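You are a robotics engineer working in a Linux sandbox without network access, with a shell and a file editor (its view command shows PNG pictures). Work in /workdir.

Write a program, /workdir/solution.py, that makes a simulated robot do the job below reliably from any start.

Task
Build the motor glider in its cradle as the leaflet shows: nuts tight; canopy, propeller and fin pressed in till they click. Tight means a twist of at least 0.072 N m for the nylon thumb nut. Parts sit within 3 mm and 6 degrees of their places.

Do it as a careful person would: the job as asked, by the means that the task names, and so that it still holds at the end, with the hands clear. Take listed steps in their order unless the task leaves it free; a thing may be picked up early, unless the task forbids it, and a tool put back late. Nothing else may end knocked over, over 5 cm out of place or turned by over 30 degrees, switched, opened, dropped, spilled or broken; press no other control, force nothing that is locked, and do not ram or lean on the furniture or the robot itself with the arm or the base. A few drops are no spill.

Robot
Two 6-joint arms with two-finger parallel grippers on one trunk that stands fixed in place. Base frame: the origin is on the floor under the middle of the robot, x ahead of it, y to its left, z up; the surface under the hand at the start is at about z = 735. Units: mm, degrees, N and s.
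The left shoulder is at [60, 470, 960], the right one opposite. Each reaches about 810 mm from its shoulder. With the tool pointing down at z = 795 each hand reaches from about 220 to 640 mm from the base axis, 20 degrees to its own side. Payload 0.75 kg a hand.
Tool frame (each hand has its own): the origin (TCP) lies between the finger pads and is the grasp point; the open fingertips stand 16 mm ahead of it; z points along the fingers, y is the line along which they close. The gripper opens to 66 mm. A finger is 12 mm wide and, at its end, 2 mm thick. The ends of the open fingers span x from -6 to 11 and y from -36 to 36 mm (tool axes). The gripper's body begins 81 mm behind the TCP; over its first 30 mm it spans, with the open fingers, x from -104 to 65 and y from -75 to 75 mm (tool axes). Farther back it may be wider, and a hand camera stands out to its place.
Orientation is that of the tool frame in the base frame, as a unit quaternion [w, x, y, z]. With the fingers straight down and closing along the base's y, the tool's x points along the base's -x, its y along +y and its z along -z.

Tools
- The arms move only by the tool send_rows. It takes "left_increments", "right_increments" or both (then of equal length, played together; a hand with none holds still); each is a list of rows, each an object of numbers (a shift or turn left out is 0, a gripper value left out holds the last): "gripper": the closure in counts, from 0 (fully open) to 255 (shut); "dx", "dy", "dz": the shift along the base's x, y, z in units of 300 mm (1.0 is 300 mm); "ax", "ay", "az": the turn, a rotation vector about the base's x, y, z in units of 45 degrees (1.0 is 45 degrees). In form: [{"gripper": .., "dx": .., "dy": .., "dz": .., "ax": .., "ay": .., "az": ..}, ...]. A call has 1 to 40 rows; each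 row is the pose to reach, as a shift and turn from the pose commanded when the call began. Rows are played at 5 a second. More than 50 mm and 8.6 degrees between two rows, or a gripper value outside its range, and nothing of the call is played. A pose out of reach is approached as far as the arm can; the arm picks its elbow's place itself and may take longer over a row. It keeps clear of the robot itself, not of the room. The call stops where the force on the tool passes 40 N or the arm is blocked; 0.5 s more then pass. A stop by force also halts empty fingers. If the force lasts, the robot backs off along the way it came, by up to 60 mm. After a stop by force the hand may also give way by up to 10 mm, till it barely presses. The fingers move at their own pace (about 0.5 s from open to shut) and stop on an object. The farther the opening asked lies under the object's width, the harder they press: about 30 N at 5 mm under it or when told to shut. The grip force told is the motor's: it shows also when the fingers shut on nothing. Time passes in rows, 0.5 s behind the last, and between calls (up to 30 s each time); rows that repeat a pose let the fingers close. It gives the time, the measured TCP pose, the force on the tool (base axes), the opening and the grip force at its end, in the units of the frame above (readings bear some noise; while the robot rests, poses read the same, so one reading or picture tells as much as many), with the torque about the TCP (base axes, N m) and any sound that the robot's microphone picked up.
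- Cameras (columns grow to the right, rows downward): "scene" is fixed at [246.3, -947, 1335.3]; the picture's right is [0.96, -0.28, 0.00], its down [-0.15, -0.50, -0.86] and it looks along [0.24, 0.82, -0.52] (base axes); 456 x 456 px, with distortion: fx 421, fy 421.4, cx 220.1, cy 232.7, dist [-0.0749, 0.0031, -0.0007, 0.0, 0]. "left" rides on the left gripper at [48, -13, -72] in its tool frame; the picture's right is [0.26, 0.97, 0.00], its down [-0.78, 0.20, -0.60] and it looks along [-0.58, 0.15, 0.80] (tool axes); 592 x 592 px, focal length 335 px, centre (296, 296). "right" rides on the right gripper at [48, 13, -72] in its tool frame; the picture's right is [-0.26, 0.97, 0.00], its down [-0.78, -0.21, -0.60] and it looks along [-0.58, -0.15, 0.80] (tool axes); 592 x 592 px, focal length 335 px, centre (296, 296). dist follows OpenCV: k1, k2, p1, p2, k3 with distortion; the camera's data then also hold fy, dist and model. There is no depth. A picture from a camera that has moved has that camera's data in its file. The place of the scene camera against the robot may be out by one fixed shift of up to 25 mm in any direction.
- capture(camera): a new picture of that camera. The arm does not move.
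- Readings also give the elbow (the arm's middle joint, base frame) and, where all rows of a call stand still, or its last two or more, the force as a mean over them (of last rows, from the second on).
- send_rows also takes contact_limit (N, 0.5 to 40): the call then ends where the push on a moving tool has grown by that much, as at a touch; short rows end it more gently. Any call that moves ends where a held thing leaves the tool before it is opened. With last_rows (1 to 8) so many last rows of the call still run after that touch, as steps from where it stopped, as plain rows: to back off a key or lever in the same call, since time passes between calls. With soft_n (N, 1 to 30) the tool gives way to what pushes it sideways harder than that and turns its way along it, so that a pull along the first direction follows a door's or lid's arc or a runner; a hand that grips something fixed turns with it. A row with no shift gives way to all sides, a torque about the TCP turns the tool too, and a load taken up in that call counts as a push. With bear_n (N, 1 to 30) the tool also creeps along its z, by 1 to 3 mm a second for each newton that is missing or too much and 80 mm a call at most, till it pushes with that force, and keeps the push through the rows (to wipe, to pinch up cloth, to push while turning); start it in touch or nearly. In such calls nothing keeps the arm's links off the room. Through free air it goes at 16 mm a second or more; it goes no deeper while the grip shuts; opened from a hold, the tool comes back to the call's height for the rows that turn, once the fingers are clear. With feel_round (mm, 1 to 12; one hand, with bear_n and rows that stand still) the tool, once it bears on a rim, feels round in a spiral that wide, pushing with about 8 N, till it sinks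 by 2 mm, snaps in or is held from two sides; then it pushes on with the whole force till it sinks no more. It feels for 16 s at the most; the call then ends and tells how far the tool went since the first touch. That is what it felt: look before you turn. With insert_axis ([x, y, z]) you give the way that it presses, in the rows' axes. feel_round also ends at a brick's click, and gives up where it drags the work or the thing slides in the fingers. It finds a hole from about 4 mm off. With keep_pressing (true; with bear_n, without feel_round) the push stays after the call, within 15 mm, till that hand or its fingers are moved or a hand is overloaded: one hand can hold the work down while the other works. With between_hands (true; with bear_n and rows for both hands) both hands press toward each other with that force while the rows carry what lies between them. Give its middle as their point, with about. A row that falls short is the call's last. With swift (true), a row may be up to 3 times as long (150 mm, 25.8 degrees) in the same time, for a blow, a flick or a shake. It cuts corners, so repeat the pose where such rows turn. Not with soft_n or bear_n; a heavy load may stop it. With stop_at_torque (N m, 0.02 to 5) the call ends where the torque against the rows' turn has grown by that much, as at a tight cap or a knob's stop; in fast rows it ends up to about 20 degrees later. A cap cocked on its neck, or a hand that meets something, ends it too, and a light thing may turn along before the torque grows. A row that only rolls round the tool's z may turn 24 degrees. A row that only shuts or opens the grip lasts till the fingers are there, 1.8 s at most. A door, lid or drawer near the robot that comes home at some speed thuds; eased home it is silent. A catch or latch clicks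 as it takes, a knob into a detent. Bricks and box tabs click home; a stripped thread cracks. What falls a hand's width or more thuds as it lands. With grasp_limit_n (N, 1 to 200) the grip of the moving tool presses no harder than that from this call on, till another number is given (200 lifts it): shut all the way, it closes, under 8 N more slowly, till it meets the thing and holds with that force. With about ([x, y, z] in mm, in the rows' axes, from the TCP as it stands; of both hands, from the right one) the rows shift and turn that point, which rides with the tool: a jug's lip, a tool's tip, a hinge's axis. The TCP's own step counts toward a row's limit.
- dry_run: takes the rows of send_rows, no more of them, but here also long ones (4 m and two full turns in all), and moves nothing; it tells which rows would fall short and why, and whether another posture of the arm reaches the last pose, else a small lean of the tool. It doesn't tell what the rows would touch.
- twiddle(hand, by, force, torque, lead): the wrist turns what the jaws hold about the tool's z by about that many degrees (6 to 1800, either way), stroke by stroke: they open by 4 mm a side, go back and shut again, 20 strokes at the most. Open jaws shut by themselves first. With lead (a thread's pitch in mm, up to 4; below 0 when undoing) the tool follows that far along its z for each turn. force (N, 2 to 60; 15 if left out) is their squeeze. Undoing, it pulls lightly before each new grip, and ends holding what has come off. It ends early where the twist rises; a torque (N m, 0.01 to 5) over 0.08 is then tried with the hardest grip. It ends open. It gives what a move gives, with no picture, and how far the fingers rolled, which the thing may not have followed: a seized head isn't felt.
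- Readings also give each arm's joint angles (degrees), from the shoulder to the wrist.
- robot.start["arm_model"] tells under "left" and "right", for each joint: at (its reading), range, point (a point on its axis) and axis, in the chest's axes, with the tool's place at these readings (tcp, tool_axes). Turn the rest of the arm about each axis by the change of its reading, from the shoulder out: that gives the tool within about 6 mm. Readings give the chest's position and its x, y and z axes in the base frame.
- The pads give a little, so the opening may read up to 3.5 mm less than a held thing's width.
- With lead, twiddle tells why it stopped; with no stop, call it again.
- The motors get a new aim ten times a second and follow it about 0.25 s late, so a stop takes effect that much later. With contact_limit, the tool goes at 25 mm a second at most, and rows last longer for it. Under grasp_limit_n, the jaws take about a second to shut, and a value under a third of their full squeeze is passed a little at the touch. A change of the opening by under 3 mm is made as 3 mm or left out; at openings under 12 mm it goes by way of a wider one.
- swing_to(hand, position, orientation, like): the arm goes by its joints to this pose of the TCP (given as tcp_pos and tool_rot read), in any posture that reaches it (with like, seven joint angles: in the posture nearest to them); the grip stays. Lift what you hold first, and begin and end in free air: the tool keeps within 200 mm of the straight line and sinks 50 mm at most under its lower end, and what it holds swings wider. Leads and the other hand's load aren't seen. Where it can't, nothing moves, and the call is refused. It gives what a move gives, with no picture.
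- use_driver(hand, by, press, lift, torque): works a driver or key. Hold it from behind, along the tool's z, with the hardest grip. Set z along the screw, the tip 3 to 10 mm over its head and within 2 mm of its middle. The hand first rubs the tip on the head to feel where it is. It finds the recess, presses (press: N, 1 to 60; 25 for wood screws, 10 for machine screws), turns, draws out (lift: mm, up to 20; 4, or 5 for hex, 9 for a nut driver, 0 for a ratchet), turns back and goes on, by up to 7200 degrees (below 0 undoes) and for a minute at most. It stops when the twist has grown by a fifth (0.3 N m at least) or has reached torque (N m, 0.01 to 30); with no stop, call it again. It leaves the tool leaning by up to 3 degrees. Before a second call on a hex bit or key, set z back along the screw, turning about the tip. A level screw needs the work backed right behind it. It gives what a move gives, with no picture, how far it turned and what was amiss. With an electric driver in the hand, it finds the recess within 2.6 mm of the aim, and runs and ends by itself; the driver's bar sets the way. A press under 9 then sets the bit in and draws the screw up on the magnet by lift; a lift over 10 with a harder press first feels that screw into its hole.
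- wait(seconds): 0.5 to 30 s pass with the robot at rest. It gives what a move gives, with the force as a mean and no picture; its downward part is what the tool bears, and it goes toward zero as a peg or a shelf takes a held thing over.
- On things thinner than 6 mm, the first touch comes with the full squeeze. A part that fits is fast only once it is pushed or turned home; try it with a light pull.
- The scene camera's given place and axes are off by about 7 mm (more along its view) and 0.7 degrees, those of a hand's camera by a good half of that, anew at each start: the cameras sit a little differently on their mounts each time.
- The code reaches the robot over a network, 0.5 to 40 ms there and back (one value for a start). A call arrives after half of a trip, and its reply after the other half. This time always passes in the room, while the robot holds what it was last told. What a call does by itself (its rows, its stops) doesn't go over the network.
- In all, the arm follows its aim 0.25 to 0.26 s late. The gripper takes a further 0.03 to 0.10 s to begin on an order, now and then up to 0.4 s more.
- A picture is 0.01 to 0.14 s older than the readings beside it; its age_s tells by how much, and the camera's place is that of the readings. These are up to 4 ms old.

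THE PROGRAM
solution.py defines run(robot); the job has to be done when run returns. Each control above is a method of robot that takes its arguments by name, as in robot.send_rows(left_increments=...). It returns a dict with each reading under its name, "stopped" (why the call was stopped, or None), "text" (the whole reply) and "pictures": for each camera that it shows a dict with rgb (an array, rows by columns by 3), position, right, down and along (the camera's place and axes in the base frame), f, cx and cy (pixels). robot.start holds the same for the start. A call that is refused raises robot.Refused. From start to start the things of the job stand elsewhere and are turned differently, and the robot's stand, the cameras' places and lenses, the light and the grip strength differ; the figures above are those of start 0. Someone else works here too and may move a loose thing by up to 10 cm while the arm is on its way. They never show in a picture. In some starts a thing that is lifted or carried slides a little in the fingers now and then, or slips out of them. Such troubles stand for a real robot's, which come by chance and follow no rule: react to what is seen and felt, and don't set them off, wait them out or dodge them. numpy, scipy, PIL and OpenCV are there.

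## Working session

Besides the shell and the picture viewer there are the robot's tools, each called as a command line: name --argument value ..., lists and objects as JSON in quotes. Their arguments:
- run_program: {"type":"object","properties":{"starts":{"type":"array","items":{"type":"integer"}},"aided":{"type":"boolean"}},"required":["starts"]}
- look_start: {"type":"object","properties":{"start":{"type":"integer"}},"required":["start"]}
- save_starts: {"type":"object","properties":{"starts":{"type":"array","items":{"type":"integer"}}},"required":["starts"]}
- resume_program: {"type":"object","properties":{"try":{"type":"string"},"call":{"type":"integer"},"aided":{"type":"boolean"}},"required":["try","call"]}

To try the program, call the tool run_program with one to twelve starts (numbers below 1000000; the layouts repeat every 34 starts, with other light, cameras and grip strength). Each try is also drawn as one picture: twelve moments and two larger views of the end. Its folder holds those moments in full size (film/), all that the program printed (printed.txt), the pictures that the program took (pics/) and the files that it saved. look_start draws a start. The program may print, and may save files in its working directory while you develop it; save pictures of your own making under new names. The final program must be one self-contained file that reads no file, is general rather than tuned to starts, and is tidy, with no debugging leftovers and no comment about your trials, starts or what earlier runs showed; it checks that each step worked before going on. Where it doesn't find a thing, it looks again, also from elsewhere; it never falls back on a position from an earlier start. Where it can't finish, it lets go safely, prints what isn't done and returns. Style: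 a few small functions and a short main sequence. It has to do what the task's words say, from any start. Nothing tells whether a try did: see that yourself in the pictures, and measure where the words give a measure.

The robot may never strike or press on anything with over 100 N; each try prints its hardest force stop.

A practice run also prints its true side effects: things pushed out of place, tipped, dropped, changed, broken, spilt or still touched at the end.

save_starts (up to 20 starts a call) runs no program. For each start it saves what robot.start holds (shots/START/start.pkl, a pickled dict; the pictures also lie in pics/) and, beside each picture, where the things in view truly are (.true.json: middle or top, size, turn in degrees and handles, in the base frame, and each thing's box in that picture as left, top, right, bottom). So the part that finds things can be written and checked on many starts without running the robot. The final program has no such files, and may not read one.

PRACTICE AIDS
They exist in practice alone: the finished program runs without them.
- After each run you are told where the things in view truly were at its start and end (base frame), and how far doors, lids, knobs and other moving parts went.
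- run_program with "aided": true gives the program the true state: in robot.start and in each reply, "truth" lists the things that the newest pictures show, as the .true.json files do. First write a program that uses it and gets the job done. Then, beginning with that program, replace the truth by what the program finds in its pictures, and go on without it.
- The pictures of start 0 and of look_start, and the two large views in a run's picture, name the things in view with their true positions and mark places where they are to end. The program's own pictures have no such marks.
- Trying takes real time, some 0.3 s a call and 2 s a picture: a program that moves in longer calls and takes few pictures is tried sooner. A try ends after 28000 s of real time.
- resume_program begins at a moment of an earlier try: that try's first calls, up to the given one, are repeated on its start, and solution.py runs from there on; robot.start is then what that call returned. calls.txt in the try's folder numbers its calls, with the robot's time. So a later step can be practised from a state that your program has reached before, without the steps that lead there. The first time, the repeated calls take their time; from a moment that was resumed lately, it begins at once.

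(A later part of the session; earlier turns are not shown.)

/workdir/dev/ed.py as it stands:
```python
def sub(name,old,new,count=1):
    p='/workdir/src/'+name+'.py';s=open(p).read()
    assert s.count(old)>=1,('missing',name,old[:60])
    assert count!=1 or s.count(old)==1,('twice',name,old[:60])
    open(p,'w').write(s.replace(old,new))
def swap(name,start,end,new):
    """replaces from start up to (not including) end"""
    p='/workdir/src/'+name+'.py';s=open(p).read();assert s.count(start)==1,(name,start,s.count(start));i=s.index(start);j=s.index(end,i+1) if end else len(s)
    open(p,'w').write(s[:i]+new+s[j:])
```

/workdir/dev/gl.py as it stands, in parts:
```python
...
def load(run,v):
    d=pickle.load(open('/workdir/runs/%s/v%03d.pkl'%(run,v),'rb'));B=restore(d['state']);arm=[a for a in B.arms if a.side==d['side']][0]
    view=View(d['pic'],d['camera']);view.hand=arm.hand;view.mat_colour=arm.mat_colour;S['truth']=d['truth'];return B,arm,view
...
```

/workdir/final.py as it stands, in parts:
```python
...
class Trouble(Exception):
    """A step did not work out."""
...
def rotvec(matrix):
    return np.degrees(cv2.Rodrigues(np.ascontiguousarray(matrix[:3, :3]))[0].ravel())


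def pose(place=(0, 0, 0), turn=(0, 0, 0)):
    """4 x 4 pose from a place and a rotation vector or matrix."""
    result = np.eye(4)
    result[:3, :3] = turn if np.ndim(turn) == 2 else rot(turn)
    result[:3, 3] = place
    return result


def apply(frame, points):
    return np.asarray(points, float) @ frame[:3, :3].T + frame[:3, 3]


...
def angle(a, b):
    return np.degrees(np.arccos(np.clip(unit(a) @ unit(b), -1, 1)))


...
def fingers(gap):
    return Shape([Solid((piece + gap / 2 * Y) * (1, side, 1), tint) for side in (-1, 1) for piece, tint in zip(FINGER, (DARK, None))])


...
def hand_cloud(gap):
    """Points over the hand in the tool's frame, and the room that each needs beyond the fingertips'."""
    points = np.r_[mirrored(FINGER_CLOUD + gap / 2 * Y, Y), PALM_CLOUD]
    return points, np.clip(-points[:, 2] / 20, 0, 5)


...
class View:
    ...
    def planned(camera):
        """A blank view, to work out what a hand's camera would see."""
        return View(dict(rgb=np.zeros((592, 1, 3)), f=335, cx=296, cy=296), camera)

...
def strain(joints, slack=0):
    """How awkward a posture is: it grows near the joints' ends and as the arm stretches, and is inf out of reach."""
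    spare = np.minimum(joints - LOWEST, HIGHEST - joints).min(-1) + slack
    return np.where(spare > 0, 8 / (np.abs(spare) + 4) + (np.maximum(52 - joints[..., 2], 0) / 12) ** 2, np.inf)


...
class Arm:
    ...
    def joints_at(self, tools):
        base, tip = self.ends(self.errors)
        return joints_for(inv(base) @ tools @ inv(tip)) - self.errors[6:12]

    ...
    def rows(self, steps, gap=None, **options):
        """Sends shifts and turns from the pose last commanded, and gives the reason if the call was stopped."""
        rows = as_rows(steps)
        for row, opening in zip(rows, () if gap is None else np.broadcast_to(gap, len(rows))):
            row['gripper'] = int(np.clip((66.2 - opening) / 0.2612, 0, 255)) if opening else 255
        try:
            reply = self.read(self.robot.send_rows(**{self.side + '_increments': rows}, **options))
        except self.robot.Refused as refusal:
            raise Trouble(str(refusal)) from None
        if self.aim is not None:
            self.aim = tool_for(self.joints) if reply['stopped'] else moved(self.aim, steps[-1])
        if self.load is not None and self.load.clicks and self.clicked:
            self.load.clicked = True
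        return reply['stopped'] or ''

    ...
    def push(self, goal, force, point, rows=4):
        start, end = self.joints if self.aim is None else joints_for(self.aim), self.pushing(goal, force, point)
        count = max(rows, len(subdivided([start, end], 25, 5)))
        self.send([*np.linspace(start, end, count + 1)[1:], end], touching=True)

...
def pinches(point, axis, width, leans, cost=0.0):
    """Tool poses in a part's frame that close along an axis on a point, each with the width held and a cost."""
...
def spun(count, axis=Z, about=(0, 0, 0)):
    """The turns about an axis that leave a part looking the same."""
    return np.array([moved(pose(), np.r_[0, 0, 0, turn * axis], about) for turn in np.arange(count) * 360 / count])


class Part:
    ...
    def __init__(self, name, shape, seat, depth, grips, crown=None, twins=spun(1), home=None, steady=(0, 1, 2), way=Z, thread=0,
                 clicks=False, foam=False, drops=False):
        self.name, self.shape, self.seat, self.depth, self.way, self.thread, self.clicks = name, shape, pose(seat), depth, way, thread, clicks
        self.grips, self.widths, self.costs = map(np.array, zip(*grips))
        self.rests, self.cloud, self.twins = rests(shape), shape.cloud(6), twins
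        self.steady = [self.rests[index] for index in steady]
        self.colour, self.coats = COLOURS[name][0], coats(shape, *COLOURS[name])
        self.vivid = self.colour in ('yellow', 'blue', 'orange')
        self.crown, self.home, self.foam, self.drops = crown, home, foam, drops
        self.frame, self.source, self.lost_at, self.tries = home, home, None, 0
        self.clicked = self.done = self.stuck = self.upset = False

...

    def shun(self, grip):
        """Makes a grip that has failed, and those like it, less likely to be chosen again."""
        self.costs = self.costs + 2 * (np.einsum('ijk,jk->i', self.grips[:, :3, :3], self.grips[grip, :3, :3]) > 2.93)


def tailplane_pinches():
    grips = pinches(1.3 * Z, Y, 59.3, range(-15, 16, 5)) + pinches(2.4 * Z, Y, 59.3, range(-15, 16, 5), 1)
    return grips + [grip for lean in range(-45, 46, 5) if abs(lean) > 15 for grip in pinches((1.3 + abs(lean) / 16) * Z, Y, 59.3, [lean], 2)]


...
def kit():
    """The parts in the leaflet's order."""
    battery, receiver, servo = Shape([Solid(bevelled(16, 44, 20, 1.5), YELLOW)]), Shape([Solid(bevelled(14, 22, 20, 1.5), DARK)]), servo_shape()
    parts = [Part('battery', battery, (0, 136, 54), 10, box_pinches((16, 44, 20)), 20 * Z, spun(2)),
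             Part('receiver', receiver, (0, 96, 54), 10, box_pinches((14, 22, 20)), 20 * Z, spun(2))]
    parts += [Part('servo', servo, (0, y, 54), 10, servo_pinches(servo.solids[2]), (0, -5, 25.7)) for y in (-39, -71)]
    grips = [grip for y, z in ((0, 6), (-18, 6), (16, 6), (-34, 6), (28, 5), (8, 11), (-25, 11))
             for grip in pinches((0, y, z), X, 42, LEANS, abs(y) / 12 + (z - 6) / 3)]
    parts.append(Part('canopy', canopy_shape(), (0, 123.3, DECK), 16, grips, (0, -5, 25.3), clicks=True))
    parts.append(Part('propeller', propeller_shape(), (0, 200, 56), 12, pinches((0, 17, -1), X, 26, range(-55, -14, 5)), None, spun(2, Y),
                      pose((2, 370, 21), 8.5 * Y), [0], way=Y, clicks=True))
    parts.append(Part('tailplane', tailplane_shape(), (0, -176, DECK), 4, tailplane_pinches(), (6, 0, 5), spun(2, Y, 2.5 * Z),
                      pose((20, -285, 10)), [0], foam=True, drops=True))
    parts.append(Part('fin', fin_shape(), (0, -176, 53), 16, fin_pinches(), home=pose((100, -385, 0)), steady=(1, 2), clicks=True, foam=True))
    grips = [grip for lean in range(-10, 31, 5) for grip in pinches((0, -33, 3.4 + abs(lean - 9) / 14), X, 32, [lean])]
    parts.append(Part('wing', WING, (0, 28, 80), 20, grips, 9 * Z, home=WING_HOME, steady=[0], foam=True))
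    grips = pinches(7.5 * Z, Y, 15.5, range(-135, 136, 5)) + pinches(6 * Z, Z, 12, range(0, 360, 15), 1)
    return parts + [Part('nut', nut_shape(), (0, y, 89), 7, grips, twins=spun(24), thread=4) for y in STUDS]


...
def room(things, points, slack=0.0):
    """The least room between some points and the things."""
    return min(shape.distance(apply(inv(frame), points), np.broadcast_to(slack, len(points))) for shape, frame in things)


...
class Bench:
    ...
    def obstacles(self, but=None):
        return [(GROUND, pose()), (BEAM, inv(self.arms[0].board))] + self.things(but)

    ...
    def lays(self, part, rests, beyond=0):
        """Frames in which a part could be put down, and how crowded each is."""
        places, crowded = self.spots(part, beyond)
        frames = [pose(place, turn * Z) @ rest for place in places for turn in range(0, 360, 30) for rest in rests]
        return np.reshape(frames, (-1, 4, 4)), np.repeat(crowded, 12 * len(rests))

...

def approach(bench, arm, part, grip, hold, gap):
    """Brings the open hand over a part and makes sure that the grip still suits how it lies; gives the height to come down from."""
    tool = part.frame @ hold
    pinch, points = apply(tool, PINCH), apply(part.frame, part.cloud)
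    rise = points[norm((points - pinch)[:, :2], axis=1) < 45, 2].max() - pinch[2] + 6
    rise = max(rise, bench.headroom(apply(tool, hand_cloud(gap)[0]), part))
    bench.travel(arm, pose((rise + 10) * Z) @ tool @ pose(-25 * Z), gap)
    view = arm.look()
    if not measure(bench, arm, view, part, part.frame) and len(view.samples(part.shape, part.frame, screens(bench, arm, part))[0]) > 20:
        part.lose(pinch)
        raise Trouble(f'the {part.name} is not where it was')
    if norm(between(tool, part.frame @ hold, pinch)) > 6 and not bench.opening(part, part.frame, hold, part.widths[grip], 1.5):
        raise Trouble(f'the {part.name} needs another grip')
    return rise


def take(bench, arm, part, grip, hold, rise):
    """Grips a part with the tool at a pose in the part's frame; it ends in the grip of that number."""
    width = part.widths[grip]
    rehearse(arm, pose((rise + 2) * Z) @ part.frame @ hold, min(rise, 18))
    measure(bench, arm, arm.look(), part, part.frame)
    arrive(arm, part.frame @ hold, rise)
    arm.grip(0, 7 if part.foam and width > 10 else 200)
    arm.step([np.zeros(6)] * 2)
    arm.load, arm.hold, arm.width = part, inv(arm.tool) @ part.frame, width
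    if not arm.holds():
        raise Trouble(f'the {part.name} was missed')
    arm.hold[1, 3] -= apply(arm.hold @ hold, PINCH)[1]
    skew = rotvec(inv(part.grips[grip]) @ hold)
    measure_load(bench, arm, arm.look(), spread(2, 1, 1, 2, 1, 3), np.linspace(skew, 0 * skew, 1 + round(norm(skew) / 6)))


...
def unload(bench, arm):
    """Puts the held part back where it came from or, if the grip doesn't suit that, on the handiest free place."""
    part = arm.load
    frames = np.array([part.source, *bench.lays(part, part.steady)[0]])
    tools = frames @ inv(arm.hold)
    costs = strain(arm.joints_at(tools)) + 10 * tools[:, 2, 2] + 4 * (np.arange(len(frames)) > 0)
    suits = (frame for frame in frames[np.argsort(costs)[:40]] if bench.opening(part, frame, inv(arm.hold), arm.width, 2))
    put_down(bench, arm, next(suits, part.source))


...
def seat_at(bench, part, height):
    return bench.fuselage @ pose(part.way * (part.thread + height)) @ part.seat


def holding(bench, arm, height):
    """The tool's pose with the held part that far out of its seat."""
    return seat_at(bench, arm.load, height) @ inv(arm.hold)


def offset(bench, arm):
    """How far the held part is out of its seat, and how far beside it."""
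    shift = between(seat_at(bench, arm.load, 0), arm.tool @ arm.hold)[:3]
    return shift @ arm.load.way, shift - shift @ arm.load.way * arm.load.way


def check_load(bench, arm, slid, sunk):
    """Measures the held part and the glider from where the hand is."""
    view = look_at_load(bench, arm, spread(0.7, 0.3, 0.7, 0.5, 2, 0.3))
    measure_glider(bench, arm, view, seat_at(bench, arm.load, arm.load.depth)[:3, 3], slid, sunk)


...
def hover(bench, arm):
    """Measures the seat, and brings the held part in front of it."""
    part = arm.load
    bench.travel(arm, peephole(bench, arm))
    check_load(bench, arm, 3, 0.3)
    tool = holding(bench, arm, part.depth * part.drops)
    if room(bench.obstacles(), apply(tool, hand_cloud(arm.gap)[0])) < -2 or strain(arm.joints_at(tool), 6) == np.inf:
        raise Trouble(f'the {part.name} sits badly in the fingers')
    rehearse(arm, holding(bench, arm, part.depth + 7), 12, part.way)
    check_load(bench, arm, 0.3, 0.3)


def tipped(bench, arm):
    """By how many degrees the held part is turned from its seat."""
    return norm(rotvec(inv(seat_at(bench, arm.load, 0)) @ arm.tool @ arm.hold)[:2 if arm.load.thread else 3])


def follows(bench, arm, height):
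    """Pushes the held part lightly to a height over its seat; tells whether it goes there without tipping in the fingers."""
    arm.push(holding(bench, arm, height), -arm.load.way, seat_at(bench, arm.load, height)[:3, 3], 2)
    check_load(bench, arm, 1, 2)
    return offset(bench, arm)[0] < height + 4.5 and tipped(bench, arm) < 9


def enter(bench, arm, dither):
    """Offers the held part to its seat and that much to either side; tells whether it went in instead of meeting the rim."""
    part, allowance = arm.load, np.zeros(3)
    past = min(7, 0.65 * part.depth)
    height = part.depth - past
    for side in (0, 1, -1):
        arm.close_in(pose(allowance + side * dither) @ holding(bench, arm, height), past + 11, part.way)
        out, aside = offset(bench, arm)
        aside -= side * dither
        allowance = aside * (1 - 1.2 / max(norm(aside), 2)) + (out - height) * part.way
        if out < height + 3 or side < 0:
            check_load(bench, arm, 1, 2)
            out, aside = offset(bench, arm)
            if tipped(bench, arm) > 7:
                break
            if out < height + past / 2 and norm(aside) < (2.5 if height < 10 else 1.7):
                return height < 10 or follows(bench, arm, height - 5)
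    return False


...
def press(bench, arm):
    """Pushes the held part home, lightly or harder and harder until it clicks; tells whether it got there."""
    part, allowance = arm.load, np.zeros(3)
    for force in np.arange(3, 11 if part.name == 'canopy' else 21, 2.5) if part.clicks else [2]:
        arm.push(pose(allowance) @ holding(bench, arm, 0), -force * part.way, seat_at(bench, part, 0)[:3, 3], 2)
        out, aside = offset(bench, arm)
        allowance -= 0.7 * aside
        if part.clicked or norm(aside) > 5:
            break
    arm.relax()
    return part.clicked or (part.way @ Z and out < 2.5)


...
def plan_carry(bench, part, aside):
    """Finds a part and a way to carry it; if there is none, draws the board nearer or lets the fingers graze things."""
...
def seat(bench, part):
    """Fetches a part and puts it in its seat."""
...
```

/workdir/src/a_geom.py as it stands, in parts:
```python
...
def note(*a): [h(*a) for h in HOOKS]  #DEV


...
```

```bash
cd /workdir; cat src/i_main.py; cat dev/harness.py dev/x14.py dev/x15.py dev/x17.py
```

```text
from h_job import *  #DEV


# ---------------------------------------------------------------- the job

def plan_carry(bench, part, aside):
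    """Finds a part and a way to carry it; if there is none, draws the board nearer or lets the fingers graze things."""
    while True:
        search(bench, [part])
        if plan := bench.plan(part, aside):
            return plan
        nearer = max(bench.board_distance() - 45, NEAREST, bench.board_home[0] - LONGEST_PULL)
        if nearer > bench.board_distance() - 16 or not draw_board(bench, nearer):
            break
    if plan := bench.plan(part, aside, 2.5) or bench.plan(part, aside, 5):
        return plan
    part.lose(part.frame[:3, 3])
    raise Trouble(f'the {part.name} cannot be reached')


def carry(bench, part, aside=False):
    """Picks a part up. Gives the arm if its grip suits the seat; else puts the part where it can be taken better."""
    arm, grip, part.frame, hold, gap, goal, last = plan_carry(bench, part, aside)
    note('PLAN', part.name, arm.side, grip, last, angle((part.frame @ hold)[:3, 2], -Z), angle((goal @ part.grips[grip])[:3, 2], -Z), goal[:3, 3])  #DEV
    rise = approach(bench, arm, part, grip, hold, gap)
    try:
        take(bench, arm, part, grip, hold, rise)
    except Trouble:
        part.shun(grip)
        raise
    lift(bench, arm)
    if last and not aside:
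        part.seat = pose(part.seat[:3, 3], (inv(bench.fuselage) @ goal)[:3, :3])
        return arm
    put_down(bench, arm, goal)
    return None


def keep_in_reach(bench, nut):
    """Moves a nut aside if the wing would be in the way of taking it."""
    for attempt in range(3):
        search(bench, [nut])
        if not bench.stays_in_reach(nut):
            carry(bench, nut, True)


def let_go(bench, arm):
    """Leaves the held part at its seat, and looks how it lies unless it has clicked."""
    part = arm.load
    release(bench, arm)
    if bench.other(arm).aim is not None:
        withdraw(bench.other(arm))
    if not part.clicked:
        inspect(bench, part, arm)


def seat(bench, part):
    """Fetches a part and puts it in its seat."""
    arm = next(filter(None, (carry(bench, part) for _ in range(4))), None)
    if arm is None:
        raise Trouble(f'no good grip on the {part.name}')
    if not part.way @ Z:
        hold_board(bench, bench.other(arm))
    across = np.cross(part.way, X)
    for dither in (0 * X, 0 * X) if part.drops else 1.2 * np.array([0 * X, 0 * X, X, across, 0 * X]):
        hover(bench, arm)
        note('CP', 'over%d' % bench.parts.index(part))  #DEV
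        if poise(bench, arm) if part.drops else enter(bench, arm, dither) and (part.thread or press(bench, arm)):
            return let_go(bench, arm)
        arm.relax()
        arm.glide(pose((part.depth + 10) * part.way) @ arm.tool)
    raise Trouble(f'the {part.name} does not go in')


def push_home(bench, part):
    """Presses a part that is in its seat all the way in."""
    if part.crown is not None:
        inspect(bench, part, tamp(bench, part))
    else:
        arm, grip, part.frame, hold, gap, *_ = plan_carry(bench, part, False)
        if not part.way @ Z:
            hold_board(bench, bench.other(arm))
        take(bench, arm, part, grip, hold, approach(bench, arm, part, grip, hold, gap))
        press(bench, arm)
        let_go(bench, arm)
    part.clicked |= part.clicks and is_flush(bench, part)


def install(bench, part):
    """Builds one part in, and makes sure of it."""
    search(bench, [part])
    if part.stuck or not (part.clicked or entered(bench, part)):
        part.stuck = False
        seat(bench, part)
    if part.thread and entered(bench, part):
        note('CP', 'on%d' % bench.parts.index(part))  #DEV
        tighten(bench, part)
    elif entered(bench, part) and not is_home(bench, part):
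        push_home(bench, part)
        part.stuck = not is_home(bench, part)
    if not is_home(bench, part):
        raise Trouble(f'the {part.name} does not sit right')
    bench.set_done(part, True)
    note('CP', 'done%d' % bench.parts.index(part))  #DEV


def recheck(bench, part):
    """Looks at a part that was built in, presses it if it is one that clicks, and takes it off the list if it is not home."""
    bench.set_done(part, False)
    part.frame, part.clicked = bench.fuselage @ part.seat, False
    inspect(bench, part)
    if part.clicks and entered(bench, part):
        push_home(bench, part)
        part.clicked |= bool(misfit(bench, part)[0] < 3)
    bench.set_done(part, is_home(bench, part))


def secure(bench):
    """Presses the parts that click again while one was heard to pop out, and the propeller if the glider has slid forward."""
    for name in ('canopy', 'fin', 'propeller'):
        for part in bench.parts:
            if part.name == name and part.done and (bench.unsnapped() > 0 or name == 'propeller' and bench.fuselage[1, 3] > 2.5):
                recheck(bench, part)


def recover(bench):
    """Gets both hands empty and clear after something has gone wrong."""
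    for arm in sorted(bench.arms, key=lambda arm: arm.load is not None):
        arm.relax()
        part, pinch = arm.load, apply(arm.tool, PINCH)
        if part is not None and (part.clicked or arm.holds() and (part.frame is not None or bench.upset > 3)):
            release(bench, arm)
        elif part is not None and arm.holds():
            arm.glide(pose((part.depth + 10) * part.way + 10 * Z) @ arm.tool)
            unload(bench, arm)
            if part.home is None:
                part.lose(part.frame[:3, 3], True)
        elif part is not None or pinch[2] < 130:
            arm.load = None
            arm.grip(min(max(arm.gap, arm.width if part else 0) + 8, 66))
            arm.glide(pose(45 * Z) @ arm.tool)
            if part is not None:
                part.lose(pinch, True)
                if norm((pinch - seat_at(bench, part, 0)[:3, 3])[:2]) < part.shape.solids[0].radius + 8:
                    part.frame = seat_at(bench, part, 0)
                    inspect(bench, part)


def persist(bench, tries, task, *arguments):
    """Does a task, again after each mishap; tells whether it got done."""
    for attempt in range(tries):
        try:
            if bench.upset:
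                recover(bench)
            bench.upset = 0
            task(bench, *arguments)
            return True
        except Exception as trouble:
            print(f'{task.__name__}: {trouble}')
            note('TROUBLE', task.__name__, trouble if isinstance(trouble, Trouble) else __import__('traceback').format_exc())  #DEV
            bench.upset += 1
    return False


def build(bench):
    """Builds the parts in, in the leaflet's order, as far as that works."""
    while (part := next((part for part in bench.parts if not part.done), None)) and part.tries < 12:
        before, part.tries = bench.parts[bench.parts.index(part) - 1], part.tries + 1
        if part.name == 'propeller' and part.tries == 1:
            for nut in bench.parts[-2:]:
                persist(bench, 3, keep_in_reach, nut)
        if part.tries % 4 == 3 and before.done and not before.clicks:
            persist(bench, 1, recheck, before)
        elif persist(bench, 1, install, part):
            persist(bench, 1, secure)


def park_both(bench):
    bench.park(*bench.arms)


def run(robot):
    bench = Bench(robot)
    if persist(bench, 3, wake):
        persist(bench, 3, draw_board, HANDY)
        note('CP', 'pulled')  #DEV
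        persist(bench, 1, search, bench.parts)
        note('CP', 'found')  #DEV
        build(bench)
        if not persist(bench, 3, return_board):
            print('Not done: putting the board back')
        persist(bench, 2, secure)
    persist(bench, 3, park_both)
    missing = [part.name for part in bench.parts if not part.done] + ['a click that has popped out'] * (bench.unsnapped() > 0)
    print(f"Not done: {', '.join(missing)}" if missing else 'The glider is built.')
import sys,os,pickle,time,re
sys.path[:0]=['/workdir/src','/workdir/dev']
import numpy as np
np.set_printoptions(precision=2,suppress=True,linewidth=200)
import a_geom,d_arm,f_plan
from a_geom import *
S=dict(n=0,t=0,truth={},views=0,bench=None,tag='')
def fmt(a): return '%.2f'%a if isinstance(a,(float,np.floating)) else re.sub(r'\s+',' ',str(a))
def say(*a):
    if a[0]=='CP': return checkpoint(a[1])
    with open('log.txt','a') as f: f.write('%d %.0fs v%d '%(S['n'],S['t'],S['views']-1)+' '.join(map(fmt,a))+'\n')
    if a[0]=='TROUBLE' and 'Traceback' in str(a[-1]): print(a[-1]);checkpoint('crash');raise Stop()
a_geom.HOOKS[:]=[say]
class Stop(BaseException): pass
class Logged:
    def __init__(s,r): s.r=r;s.start=r.start;s.Refused=r.Refused;s.keep(r.start)
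    def keep(s,r):
        for t in r.get('truth') or []:
            old=[u for u in S['truth'].get(t['name'],[]) if norm(np.subtract(u['centre'],t['centre']))>15]
            S['truth'][t['name']]=([t]+old)[:2 if 'nut' in t['name'] or 'servo' in t['name'] else 1]
    def __getattr__(s,name):
        def call(**k):
            if S['t']>S.get('limit',1e9) or os.path.exists('/workdir/STOP') or os.path.exists('STOP'): raise Stop()
            r=getattr(s.r,name)(**k);S['n']+=1;S['t']=r.get('time',S['t']);s.keep(r)
            extra={a:b for a,b in r.items() if not a.startswith(('left','right','chest','time','text','stopped','pictures','truth','stops so','taken'))}
            if r.get('stopped') or extra: say('!!',r.get('stopped') or '',extra)
            if name!='capture':
                with open('calls.pkl','ab') as f: pickle.dump((S['n'],name,k,{a:b for a,b in r.items() if a not in('pictures','truth')}),f)
            return r
        return call
if not hasattr(d_arm.Arm,'look0'):
    d_arm.Arm.look0=d_arm.Arm.look
if not hasattr(d_arm.Arm,'calibrate0'): d_arm.Arm.calibrate0=d_arm.Arm.calibrate
def calibrate(self,camera,doubt):
    new=between(self.camera_at(self.errors),camera);self.calibrate0(camera,doubt);say('look',self.side[0],'new',new,'res',between(self.camera_at(self.errors),camera))
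d_arm.Arm.calibrate=calibrate
def look(self,picture=None,landmarks=None):
    picture=picture or self.capture();v=self.look0(picture,landmarks);B=S['bench']
    if not self.located: say('look',self.side[0],'no grid')
    dump(B,'v%03d.pkl'%S['views'],dict(pic=picture,camera=v.camera,side=self.side,truth=dict(S['truth'])));S['views']+=1
    return v
d_arm.Arm.look=look
def state(B):
    return dict(fuselage=B.fuselage,parts=[{k:v for k,v in p.__dict__.items() if k in('frame','done','seat','lost_at','source','clicked','stuck','upset','tries')} for p in B.parts],
      arms=[{k:(B.parts.index(v) if k=='load' and v is not None else v) for k,v in a.__dict__.items() if k!='robot'} for a in B.arms],extra={k:v for k,v in B.__dict__.items() if k not in('arms','parts','fuselage','robot','glider')})
def dump(B,name,more={}):
    pickle.dump(dict(state=state(B),n=S['n'],**more),open(name,'wb'))
def restore(st,robot=None):
    B=f_plan.Bench.__new__(f_plan.Bench);B.parts=f_plan.kit();B.fuselage=st['fuselage'];B.upset=False;B.arms=[];B.sounds={};B.__dict__.update(st.get('extra',{}))
    for p,d in zip(B.parts,st['parts']): p.__dict__.update({k:v for k,v in d.items() if k!='seat' or 'seat2' in st.get('extra',{})})
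    for d in st['arms']:
        a=d_arm.Arm.__new__(d_arm.Arm);a.aim=None;a.mount_quality=1;a.__dict__.update(d);a.sounds=B.sounds;a.robot=robot
        if a.load is not None: a.load=B.parts[a.load]
        if len(a.errors)==18:
            a.errors=np.r_[a.errors,np.zeros(6)];P=np.zeros((24,24));P[:18,:18]=a.error_doubt*4;P[18:,18:]=d_arm.SCATTER;a.error_doubt=P;a.looked_from=a.joints;a.ready=a.located=True
        B.arms.append(a)
    B.robot=robot;B.glider=f_plan.assembled([p for p in B.parts if p.done])
    return B
def checkpoint(name): say('CHECKPOINT',name,S['n']);dump(S['bench'],'cp_%s.pkl'%name)
def begin(robot,resume=None,n=None):
    R=Logged(robot)
    if resume:
        d=pickle.load(open(resume,'rb'));B=restore(d['state'],R);S['n']=n or d['n']
        for a in B.arms:
            if a.side+'_tcp_pos' in robot.start: a.read(robot.start)
    else: B=f_plan.Bench(R)
    B.seat2=1;S['bench']=B;return R,B
def board():
    t=S['truth']['blue project board'][0];return pose((*t['centre'][:2],747),(0,0,(t['yaw']+180)%180-90))
def from_truth(B,only=None):
    b=inv(board())
    for name in('battery','receiver','servo','canopy','nut'):
        P=[p for p in B.parts if p.name==name and not p.done and (only is None or p is only)];T=[t for n,l in S['truth'].items() if name in n for t in l if t['centre'][2]<790]
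        for p,t in zip(P,T): p.frame=b@pose((*t['centre'][:2],t['foot_top_z'][0]),(0,0,t['yaw']+90))
def truth(name):
    b=inv(board());return [(apply(b,t['centre']),t['yaw']+90+heading(b),t['tilt'],np.array(t['foot_top_z'])-747) for n,l in S['truth'].items() if name in n for t in l]
def start_no(): return int(os.getcwd().split('start')[-1])
from harness import *
import i_main
def run(robot):
    R,B=begin(robot);S['limit']=2000;t0=time.time()
    i_main.Bench=lambda robot:B
    try: i_main.run(R)
    except Stop: say('STOPPED');print('STOPPED', [p.name for p in B.parts if not p.done])
    print('cpu %.0f real %.0f sim %.0f'%(time.process_time(),time.time()-t0,S['t']))
from harness import *
import i_main
from i_main import *
from tp import rel
def run(robot):
    R,B=begin(robot);S['limit']=300;k=start_no()%4
    try:
        wake(B);draw_board(B,HANDY)
        p=B.parts[6];p.squeeze=(200,200,7,4)[k]
        arm=carry(B,p)
        hover(B,arm)
        if k==0:
            for g in (42,48,52,55,56.5):
                arm.step([np.zeros(6)]*4,np.linspace(arm.gap,g,4));say('open',g,arm.gap,arm.squeeze)
        if k==1:
            for f in (20,12,7,4):
                arm.step([np.zeros(6)]*4,0,grasp_limit_n=f);say('limit',f,arm.gap,arm.squeeze)
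        check_load(B,arm,.3,.3);say('T0',arm.gap,arm.squeeze,rel(S['truth'],'tailpl'))
        say('poised',poise(B,arm),arm.gap,arm.squeeze)
        say('CP','poised')
        g=arm.gap;part=p;part.frame,arm.load=arm.tool@arm.hold,None
        arm.step([np.zeros(6)]*12,np.linspace(g,63,12))
        arm.look();say('T1',arm.gap,rel(S['truth'],'tailpl'))
        arm.glide(pose(35*Z)@arm.tool,66)
        inspect(B,p,arm);say('T2',misfit(B,p),rel(S['truth'],'tailpl'))
    except (Stop,Trouble) as e: say('STOPPED',e)
from harness import *
import i_main,h_job,d_arm
from i_main import *
def inject(B,names,rng):
    due={}
    rows0=d_arm.Arm.rows
    def rows(self,steps,gap=None,**o):
        p=self.load
        if p is not None and p.name in names and p.frame is None and not p.clicked:
            due.setdefault(p.name,S['t']+rng.uniform(1,17))
            if S['t']+len(steps)/5>due[p.name] and len(steps)>3 and gap is None:
                k=int(np.clip((due[p.name]-S['t'])*5,1,len(steps)-2));names.remove(p.name);self.load=None
                st=[*steps[:k+2],steps[k+1],steps[k+1],steps[k+1]];st=st[:40]
                rr=d_arm.as_rows(st)
                for i,r in enumerate(rr):
                    if i>=k-1: r['gripper']=int(np.clip((66.2-self.width-7)/0.2612,0,255))
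                self.read(self.robot.send_rows(**{self.side+'_increments':rr}))
                self.read(self.robot.send_rows(**{self.side+'_increments':[dict(gripper=255)]*3}))
                self.load=p;self.aim=None
                say('INJECT',p.name,apply(self.tool,PINCH),self.gap)
                return 'stopped in row 3: the held thing left the tool'
        return rows0(self,steps,gap,**o)
    d_arm.Arm.rows=rows
    return rows0
def build(bench):
    for part in bench.parts:
        if part.name=='propeller':
            for nut in bench.parts[-2:]: persist(bench,3,keep_in_reach,nut)
        for i in range(5):
            if persist(bench,1,install,part): persist(bench,1,secure);break
def run(robot):
    R,B=begin(robot);S['limit']=2400;t0=time.time();rng=np.random.default_rng(start_no())
    names=[*rng.choice(['propeller','tailplane','fin','wing'],3,replace=False),rng.choice(['battery','receiver','servo','canopy','nut'])]
    rows0=inject(B,list(map(str,names)),rng)
    i_main.Bench=lambda robot:B;i_main.build=build
    try: i_main.run(R)
    except Stop: say('STOPPED');print('STOPPED', [p.name for p in B.parts if not p.done])
    d_arm.Arm.rows=rows0
    print('cpu %.0f real %.0f sim %.0f'%(time.process_time(),time.time()-t0,S['t']))
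```

```bash
cd /workdir; sed -n 243,276p src/c_view.py; sed -n 1,22p src/d_arm.py; cat dev/ev.py; cat dev/lg dev/seg; ls runs | tail -30
```

```text
            on_x, on_y = [1.0 * (np.abs(turned_spots[:, i] + shifts[:, None]) < BOARD_HALF[i]) for i in (0, 1)]
            scores = on_x * votes @ on_y.T - odds - turn ** 2 / doubt[5, 5]
            i, j = np.unravel_index(scores.argmax(), scores.shape)
            tries.append((scores[i, j], np.array([shifts[i], shifts[j], 0, 0, 0, turn])))
        shifted = moved(self.camera, max(tries, key=lambda entry: entry[0])[1])
        tilted = [moved(shifted, (0, 0, 0, *tilt, 0), shifted[:3, 3] * (1, 1, 0)) for tilt in ((0, 0), (3, 3), (3, -3), (-3, 3), (-3, -3))]
        fits = [self.fit(landmarks, self.camera @ inv(camera), doubt, [hand], (32, 20, 12, 6, 3, 2), eye) for camera in [self.camera] + tilted]
        frame, sure, agree, expected = max(fits, key=lambda fit: fit[2])
        self.camera = inv(frame) @ self.camera
        return 4 * sure + spread(1, 1, 1, 0.2, 0.2, 0.2) if agree > max(100, 0.6 * expected) else None

    def fit_grid(self, doubt):
        """Refines the camera's pose from the grid; returns the weight of that measurement, or None if there is none."""
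        pixels, directions = self.grid_lines()
        steep = self.rays(pixels)[:, 2] < -0.3
        pixels, directions, guess = pixels[steep], directions[steep], self.camera
        if len(pixels) < 100:
            return None
        planes = unit(np.cross(self.rays(pixels), self.rays(pixels + directions)))
        axes = (np.abs(planes[:, 1]) < np.abs(planes[:, 0])).astype(int)
        straight = np.abs(planes[np.arange(len(axes)), axes]) < 0.12
        pixels, along = pixels[straight], np.eye(3)[axes[straight]]
        for scale in (8, 5, 3, 2, 1, 1, 0.6, 0.6):
            rays, spots = self.rays(pixels), self.on_level(pixels, 0)
            for i, lines in enumerate(GRID):
                spots[:, i] = np.where(along[:, i], spots[:, i], lines[np.abs(spots[:, i, None] - lines).argmin(1)])
            planes = np.cross(spots - self.camera[:3, 3], along)
            gain = self.focal / norm((planes @ self.camera[:3, :3])[:, :2], axis=1) / (rays @ self.camera[:3, 2])
            miss = gain * np.sum(planes * rays, 1)
            slopes = gain[:, None] * np.c_[np.cross(rays, along), np.radians(np.cross(rays, planes))]
            weighted = slopes.T / (1 + (miss / scale) ** 2) ** 2 / 4
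            self.camera = moved(self.camera, -np.linalg.solve(weighted @ slopes + inv(doubt) / 4, weighted @ miss + inv(doubt) / 4 @ between(guess, self.camera)))
        agree = np.abs(miss) < 1.2
        return weighted @ slopes + inv(doubt) / 4 if agree.sum() > 80 and agree.mean() > 0.6 else None
from c_view import *  #DEV


# ---------------------------------------------------------------- the arms

UPPER_ARM, FOREARM, HAND = np.array([59.55, 0.0, 300.0]), 300.0, 199.8
LOWEST, HIGHEST = np.array([-120, -90, 18, -150, 12, -166]), np.array([120, 66, 160, 150, 120, 166])
STICTION = np.array([0.23, 0.42, 0.3, 0.07, 0.07, 0.07])
STIFFNESS = np.radians([43, 265, 227, 78, 37, 10.4]) * 1000
SCATTER = spread(0.8, 0.8, 0.8, 0.25, 0.25, 0.25)


def tool_for(joints):
    """The tool's pose, from the shoulder."""
    upper = rot(joints[0] * Z) @ rot(joints[1] * Y)
    fore = upper @ rot(joints[2] * Y)
    hand = fore @ rot(joints[3] * Z) @ rot(joints[4] * Y) @ rot(joints[5] * Z)
    return pose(upper @ UPPER_ARM + FOREARM * fore[:, 2] + HAND * hand[:, 2], hand)


def joints_for(tools):
    """Joint angles for one or many tool poses; out of reach the arm is stretched toward them."""
"""ev.py RUN_start name: events with the truth of that part"""
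from gl import *
run,name=sys.argv[1:3];on=False
for l in open('/workdir/runs/%s/log.txt'%run):
    w=l.split()
    if w[3]=='PLAN': on=w[4]==name
    if w[3] in('PLAN','TROUBLE','INJECT','hunted','spotted','tamp','seated','gripped') and (name in l or on and w[3] in('TROUBLE','tamp','gripped')):
        try: S['truth']=pickle.load(open('/workdir/runs/%s/%s.pkl'%(run,'v%03d'%int(w[2][1:])),'rb'))['truth']
        except Exception: pass
        T=['%s y%d t%d %s'%(t[0].round().astype(int),t[1],t[2],t[3].astype(int)) for t in truth('glider '+name if name=='propeller' else name)] if w[3] in('PLAN','TROUBLE','seated') else []
        print(w[0],' '.join(w[2:])[:95].replace('install ',''),'|',*T)
#!/bin/bash
# usage: lg RUNPREFIX_start [from-line] ; prints the log without look lines
d=$(ls -d /workdir/runs/$1* | head -1); grep -v ' look . new' $d/log.txt | grep -v -E ' (spare|mount|fingers|try) ' | cut -d' ' -f1,3- | sed 's/array//g; s/np.float64//g' | tail -n ${2:-200} | cut -c1-${W:-150}
#!/bin/bash
# usage: seg RUN_start fromcall tocall [exclude-regex]
awk -v a=$2 -v b=$3 '$1>=a && $1<=b' /workdir/runs/$1/log.txt | grep -v ' look . new' | grep -v -E " (fingers|try|hint|rehearsed|${4:-zzz}) " | cut -d' ' -f1,3- | sed 's/array//g; s/np.float64//g; s/; the commanded pose is now the measured one//' | cut -c1-${W:-140}
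048_start190
048_start191
048_start192
048_start193
048_start194
048_start195
048_start196
048_start197
048_start198
048_start204
049_start0
049_start1
049_start2
049_start3
049_start34
049_start35
050_start0
050_start34
050_start40
050_start6
050_start68
050_start74
051_start205
051_start207
051_start208
051_start209
051_start211
051_start212
051_start213
051_start215
```

```bash
cd /workdir; cp -r src src_bak11; cat dev/ed.py; grep -h "heard" runs/051_*/log.txt | sed 's/.*heard/heard/' | sed 's/[0-9.]\+/N/g' | sort | uniq -c | sort -rn | head; W=170 dev/seg 051_start215 0 2000 'measure|glider|load|offset|arrived|spotted|lift|squares|hunt' | sed -n '/PLAN canopy/,/TROUBLE/p' | head -30
```

```text
def sub(name,old,new,count=1):
    p='/workdir/src/'+name+'.py';s=open(p).read()
    assert s.count(old)>=1,('missing',name,old[:60])
    assert count!=1 or s.count(old)==1,('twice',name,old[:60])
    open(p,'w').write(s.replace(old,new))
def swap(name,start,end,new):
    """replaces from start up to (not including) end"""
    p='/workdir/src/'+name+'.py';s=open(p).read();assert s.count(start)==1,(name,start,s.count(start));i=s.index(start);j=s.index(end,i+1) if end else len(s)
    open(p,'w').write(s[:i]+new+s[j:])
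     22 heard': 'snap'}
      6 heard': 'pop'}
      2 heard': 'pop, pop'}
      1 heard': 'thud'}
156 v53 PLAN canopy left 22 True 0.02 0.56 [ 15.41 127.07 63.92]
165 v55 gripped 41.70 33.10 42 [-1.23 -1.68 -1.13] [-0.5 0.9 1.5]
166 v55 look l no grid
174 v58 CHECKPOINT over4 174
175 v58 peck 0.74 [ 0.34 -0.25 0. ] [1.2 0.3 1.2]
177 v59 push 3.00 -1.54 [-1.87 1.61 0. ] [-1.5 1.7 5.3]
178 v59 push 5.50 -2.04 [-1.72 1.32 0. ] [-4.5 3.4 9.3]
179 v59 push 8.00 -2.48 [-1.96 0.69 0. ] [-4.5 3.9 12. ]
180 v59 push 10.50 -2.28 [-2.26 0.17 0. ] [-5.2 4.4 14.3]
184 v60 seated canopy (46, 191) (60, 184) [-5.34 0.55 -1.66 -2.15 2.73 0.13]
186 v61 seated canopy (16, 83) (66, 77) [-5.49 1.27 -4.93 2.49 -1.72 0.83]
186 v61 TROUBLE install the canopy does not sit right
186 v61 PLAN canopy left 23 True 3.10 0.13 [ 15.33 127.06 64. ]
188 v62 TROUBLE install the canopy is not where it was
390 v155 PLAN canopy left 253 True 4.84 0.13 [ 15.33 127.06 64. ]
398 v157 gripped 37.80 32.80 42 [-2.2 0.3 -1.47] [1.1 0.6 4.1]
405 v160 CHECKPOINT over4 405
406 v160 peck -0.40 [-0.33 0.44 0. ] [-0.6 0.2 -0.3]
408 v161 push 3.00 -4.50 [-1.9 1.61 0. ] [0.5 0.1 0.5]
409 v161 push 5.50 -8.64 [-3.45 2.75 0. ] [-0.4 0.2 -1.3]
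410 v161 push 8.00 -14.26 [-3.97 3.58 0. ] [-2.8 2.3 -0.3]
414 v162 seated canopy (0, 171) (31, 187) [ 1.43 0.42 16.2 1.9 1.37 5.26]
417 v163 seated canopy (2, 71) (9, 23) [ -4.73 4.53 -15.18 2.74 2.2 -4.32]
419 v164 seated canopy (1, 81) (14, 38) [ -1.47 4.16 -13.83 1.92 0.77 0.19]
419 v164 TROUBLE install the canopy is not seen in its seat
```

```bash
cd /workdir/dev; cat > e1.py <<'EOF'
from ed import *
sub('e_kit','''def tailplane_pinches():''','''def propeller_pinches():
    """Grips on its spinner; with the hand turned the second way, the camera sees the blades edge-on."""
    grips = pinches((0, 17, -1), X, 26, range(-55, -14, 5))
    return [(hold, width, 2.5 * (index % 2)) for index, (hold, width, _) in enumerate(grips)]


def tailplane_pinches():''')
sub('e_kit','12, pinches((0, 17, -1), X, 26, range(-55, -14, 5)), None, spun(2, Y),','12, propeller_pinches(), None, spun(2, Y),')
sub('e_kit','''self.frame, self.source, self.lost_at, self.tries = home, home, None, 0''','''self.frame, self.source, self.lost_at, self.grip, self.tries = home, home, None, 0, 0''')
sub('e_kit','''    def shun(self, grip):
        """Makes a grip that has failed, and those like it, less likely to be chosen again."""
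        self.costs = self.costs + 2 * (np.einsum('ijk,jk->i', self.grips[:, :3, :3], self.grips[grip, :3, :3]) > 2.93)
''','''    def shun(self):
        """Makes the grip last tried, and those like it, less likely to be chosen again."""
        self.costs = self.costs + 2 * (np.einsum('ijk,jk->i', self.grips[:, :3, :3], self.grips[self.grip, :3, :3]) > 2.93)
''')
sub('d_arm','''        if self.load is not None and self.load.clicks and self.clicked:
            self.load.clicked = True
''','')
# grips are named by part.grip
sub('h_job','def approach(bench, arm, part, grip, hold, gap):','def approach(bench, arm, part, hold, gap):')
sub('h_job','hold, part.widths[grip], 1.5):','hold, part.widths[part.grip], 1.5):')
sub('h_job','''def take(bench, arm, part, grip, hold, rise):
    """Grips a part with the tool at a pose in the part's frame; it ends in the grip of that number."""
    width = part.widths[grip]''','''def take(bench, arm, part, hold, rise):
    """Grips a part with the tool at a pose in the part's frame; it lines up with the fingers in the grip planned."""
    width = part.widths[part.grip]''')
sub('h_job','skew = rotvec(inv(part.grips[grip]) @ hold)','skew = rotvec(inv(part.grips[part.grip]) @ hold)')
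sub('i_main','''    arm, grip, part.frame, hold, gap, goal, last = plan_carry(bench, part, aside)
    note('PLAN', part.name, arm.side, grip, last, angle((part.frame @ hold)[:3, 2], -Z), angle((goal @ part.grips[grip])[:3, 2], -Z), goal[:3, 3])  #DEV
    rise = approach(bench, arm, part, grip, hold, gap)
    try:
        take(bench, arm, part, grip, hold, rise)
    except Trouble:
        part.shun(grip)''','''    arm, part.grip, part.frame, hold, gap, goal, last = plan_carry(bench, part, aside)
    note('PLAN', part.name, arm.side, part.grip, last, angle((part.frame @ hold)[:3, 2], -Z), angle((goal @ part.grips[part.grip])[:3, 2], -Z), goal[:3, 3])  #DEV
    rise = approach(bench, arm, part, hold, gap)
    try:
        take(bench, arm, part, hold, rise)
    except Trouble:
        part.shun()''')
sub('i_main','arm, grip, part.frame, hold, gap, *_ = plan_carry','arm, part.grip, part.frame, hold, gap, *_ = plan_carry')
sub('i_main','take(bench, arm, part, grip, hold, approach(bench, arm, part, grip, hold, gap))','take(bench, arm, part, hold, approach(bench, arm, part, hold, gap))')
sub('i_main','''    raise Trouble(f'the {part.name} does not go in')''','''    part.shun()
    raise Trouble(f'the {part.name} does not go in')''')
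sub('h_job','''    tool = holding(bench, arm, part.depth * part.drops)
    if room(bench.obstacles(), apply(tool, hand_cloud(arm.gap)[0])) < -2 or strain(arm.joints_at(tool), 6) == np.inf:
        raise''','''    tool = holding(bench, arm, part.depth if part.drops else 0 if part.clicks else 2)
    if room(bench.obstacles(), apply(tool, hand_cloud(arm.gap)[0])) < -2 or strain(arm.joints_at(tool), 6) == np.inf:
        part.shun()
        raise''')
swap('h_job','def follows(','def enter(','''def shove(bench, arm, height, force, allowance=(0, 0, 0)):
    """Pushes the held part to a height over its seat. A click is its own only if it is about there."""
    part = arm.load
    arm.push(pose(allowance) @ holding(bench, arm, height), -force * part.way, seat_at(bench, part, height)[:3, 3], 2)
    part.clicked |= part.clicks and arm.clicked and offset(bench, arm)[0] < 6


def follows(bench, arm, height):
    """Pushes the held part lightly to a height over its seat; tells whether it goes there without tipping in the fingers."""
    shove(bench, arm, height, 1)
    check_load(bench, arm, 1, 2)
    return offset(bench, arm)[0] < height + 4.5 and tipped(bench, arm) < 9


''')
sub('h_job','''    for force in np.arange(3, 11 if part.name == 'canopy' else 21, 2.5) if part.clicks else [2]:
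        arm.push(pose(allowance) @ holding(bench, arm, 0), -force * part.way, seat_at(bench, part, 0)[:3, 3], 2)
''','''    for force in np.arange(0.3, 11 if part.name == 'canopy' else 21, 2.5) if part.clicks else [2]:
        shove(bench, arm, 0, force, allowance)
''')
sub('h_job','''    """Puts the held part back where it came from or, if the grip doesn't suit that, on the handiest free place."""
    part = arm.load
    frames = np.array([part.source, *bench.lays(part, part.steady)[0]])
    tools = frames @ inv(arm.hold)
    costs = strain(arm.joints_at(tools)) + 10 * tools[:, 2, 2] + 4 * (np.arange(len(frames)) > 0)
''','''    """Puts the held part back in its holder or, if it has none or the grip doesn't suit that, on the handiest free place."""
    part = arm.load
    frames = np.array([part.source, *bench.lays(part, part.steady)[0]])
    tools = frames @ inv(arm.hold)
    costs = strain(arm.joints_at(tools)) + 10 * tools[:, 2, 2] - 2 * frames[:, 2, 2]
    costs[0] += 4 if part.home is None or part.upset else -4
''')
EOF
python e1.py; cd ..; grep -n "clicked" src/*.py | cut -c1-170; for r in 048_start190 048_start191 048_start192 048_start195 048_start196 051_start205 051_start213; do grep -h -B3 "snap" runs/$r/log.txt | grep -E "push|snap|peck" | cut -c1-70 | tr '\n' '|' | cut -c1-700; echo; done
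```

```text
src/d_arm.py:85:        self.force, self.clicked = np.array(reply[self.side + '_wrist_force']), self.listen(reply) > 0
src/e_kit.py:99:        self.clicked = self.done = self.stuck = self.upset = False
src/f_plan.py:42:        """How many of the parts that have clicked in were heard to pop out again."""
src/f_plan.py:43:        return sum(part.clicked for part in self.parts) - sum(self.sounds.values())
src/g_find.py:434:    return part.clicked if part.clicks else is_flush(bench, part)
src/h_job.py:176:    part.clicked |= part.clicks and arm.clicked and offset(bench, arm)[0] < 6
src/h_job.py:228:        if part.clicked or norm(aside) > 5:
src/h_job.py:231:    return part.clicked or (part.way @ Z and out < 2.5)
src/h_job.py:265:        part.clicked |= arm.clicked
src/h_job.py:267:        if arm.clicked or norm(arm.miss(tool, crown)[:2]) > 6:
src/i_main.py:48:    """Leaves the held part at its seat, and looks how it lies unless it has clicked."""
src/i_main.py:53:    if not part.clicked:
src/i_main.py:87:    part.clicked |= part.clicks and is_flush(bench, part)
src/i_main.py:93:    if part.stuck or not (part.clicked or entered(bench, part)):
src/i_main.py:111:    part.frame, part.clicked = bench.fuselage @ part.seat, False
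src/i_main.py:115:        part.clicked |= bool(misfit(bench, part)[0] < 3)
src/i_main.py:132:        if part is not None and (part.clicked or arm.holds() and (part.frame is not None or bench.upset > 3)):
318 660s v94 push 3.00 1.72 [ 0.03 -0.53 0. ] [-0.7 2. 6. ]|319 661s v94 !!  {'heard': 'snap'}|373 768s v108 push 3.00 1.50 [ 0.04 0. -0.44] [-3.6 9.2 2.3]|374 770s v108 push 5.50 1.33 [ 0.06 0. -0.66] [-3.4 14.3 2.2]|375 771s v108 push 8.00 1.13 [ 0.15 0. -0.76] [-3.4 17.5 2.8]|376 772s v108 !!  {'heard': 'snap'}|427 866s v122 push 3.00 2.73 [0.28 0.07 0. ] [-1.6 -1.4 10.9]|428 867s v122 !!  {'heard': 'snap'}|467 939s v132 !!  {'heard': 'snap'}|

185 407s v61 push 3.00 0.12 [0.09 0.45 0. ] [-1.7 1.7 5.8]|186 408s v61 push 5.50 0.12 [0.19 0.35 0. ] [-0.6 2.1 7. ]|187 410s v61 push 8.00 -0.10 [0.24 0.28 0. ] [-0.7 1.3 10.7]|188 411s v61 !!  {'heard': 'snap'}|216 465s v68 push 3.00 1.65 [-0.31 0. -0.12] [-4.4 11.7 3.7]|217 466s v68 push 5.50 1.94 [ 0.21 0. -0.06] [-4.6 13.6 5.1]|218 467s v68 push 8.00 1.93 [ 0.62 0. -0.15] [-4.9 17.3 5.6]|219 469s v68 !!  {'heard': 'snap'}|271 569s v81 push 3.00 0.98 [1.79 0.77 0. ] [-2.4 0.1 11.9]|272 570s v81 !!  {'heard': 'snap'}|318 662s v92 !!  {'heard': 'snap'}|336 697s v97 push 3.00 0.87 [ 0.02 -0.02 0. ] [-2.5 -0.6 8.6]|337 698s v97 push 5.50 0.65 [-0.04 0.02 0. ] [-0.7 -0.1 11.3]|338 700s v97 !


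236 528s v76 !!  {'heard': 'snap'}|264 581s v83 push 3.00 -1.50 [-1.04 0. -1.21] [-2.5 6.1 3.1]|265 582s v83 push 5.50 -1.57 [-1.15 0. -1.31] [-0.3 9.8 -0.1]|266 583s v83 push 8.00 -1.61 [-0.83 0. -1.37] [-0.9 13.6 1.4]|267 584s v83 !!  {'heard': 'snap'}|316 682s v95 push 3.00 1.42 [0.31 0.45 0. ] [-3.6 -1.9 12.2]|317 683s v95 !!  {'heard': 'snap'}|

163 340s v54 push 3.00 1.66 [-0.27 0.02 0. ] [-0.9 1.4 6.2]|164 341s v54 push 5.50 1.38 [-0.17 -0.34 0. ] [-0.8 1.2 7.7]|165 342s v54 !!  {'heard': 'snap'}|221 513s v67 push 3.00 2.12 [-0.41 0. 0.15] [-4.4 11.1 4.2]|222 514s v67 push 5.50 1.91 [-0.11 0. 0.03] [-5.6 15. 7.3]|223 515s v67 !!  {'heard': 'snap'}|276 617s v80 push 3.00 2.56 [0.54 0.39 0. ] [-4.6 -1.3 12.5]|277 618s v80 !!  {'heard': 'snap'}|314 687s v89 !!  {'heard': 'snap'}|331 716s v94 push 3.00 1.56 [-0.01 0.39 0. ] [-0.7 0.7 6.8]|332 717s v94 push 5.50 1.22 [0.03 0.22 0. ] [-1. 0.6 10.3]|333 718s v94 !!  {'heard': 'snap'}|

243 517s v78 push 3.00 1.18 [-0.89 0.65 0. ] [-0.5 0.9 6.5]|244 518s v78 !!  {'heard': 'snap'}|289 615s v90 push 5.50 -6.42 [-1.24 0. 0.19] [-0.8 7.7 0.6]|290 616s v90 push 8.00 -6.36 [-1.23 0. -0.68] [-2.1 12.2 2.2]|291 618s v90 push 10.50 -6.72 [-1.01 0. -0.94] [-1.4 15.4 2.6]|292 619s v90 !!  {'heard': 'snap'}|

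204 412s v63 !!  {'heard': 'snap'}|258 514s v75 push 3.00 0.76 [-0.53 0. 0.37] [-4.1 7.4 3.9]|259 516s v75 push 5.50 0.30 [-0.24 0. 0.28] [-4.6 12.4 5.6]|260 517s v75 push 8.00 0.08 [0.04 0. 0.13] [-3.8 14.2 4.5]|261 518s v75 !!  {'heard': 'snap'}|316 628s v87 !!  {'heard': 'snap'}|380 761s v105 !!  {'heard': 'snap'}|
```

```bash
cd /workdir; for f in $(grep -l "pop, pop" runs/04[6-9]*/log.txt runs/05*/log.txt); do echo $f; grep -E "heard|PLAN (canopy|fin|prop|tail|wing)|tamp" $f | cut -d' ' -f1,4-6 | tr '\n' '|' | sed "s/{'heard'://g" | cut -c1-900; echo; done
```

```text
runs/051_start207/log.txt
142 PLAN canopy left|181 !!  |184 PLAN propeller left|213 PLAN propeller left|240 !!  |245 PLAN tailplane right|271 PLAN tailplane right|287 !!  |288 !!  |296 PLAN tailplane right|316 !!  |324 PLAN tailplane right|350 PLAN fin right|398 PLAN fin right|435 PLAN fin right|474 PLAN wing right|508 tamp 4 [-0.02|514 PLAN wing right|547 tamp 4 [0.46|553 PLAN wing right|586 tamp 4 [|592 PLAN wing right|625 tamp 4 [|631 PLAN wing right|

runs/051_start212/log.txt
142 tamp 4 [-0.49|263 PLAN canopy left|286 !!  |289 PLAN propeller left|318 PLAN propeller left|350 !!  |384 PLAN tailplane right|405 PLAN tailplane right|429 PLAN tailplane right|452 PLAN fin right|457 PLAN fin right|476 !!  |479 PLAN wing left|521 PLAN wing left|531 !!  |532 !!  |
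```

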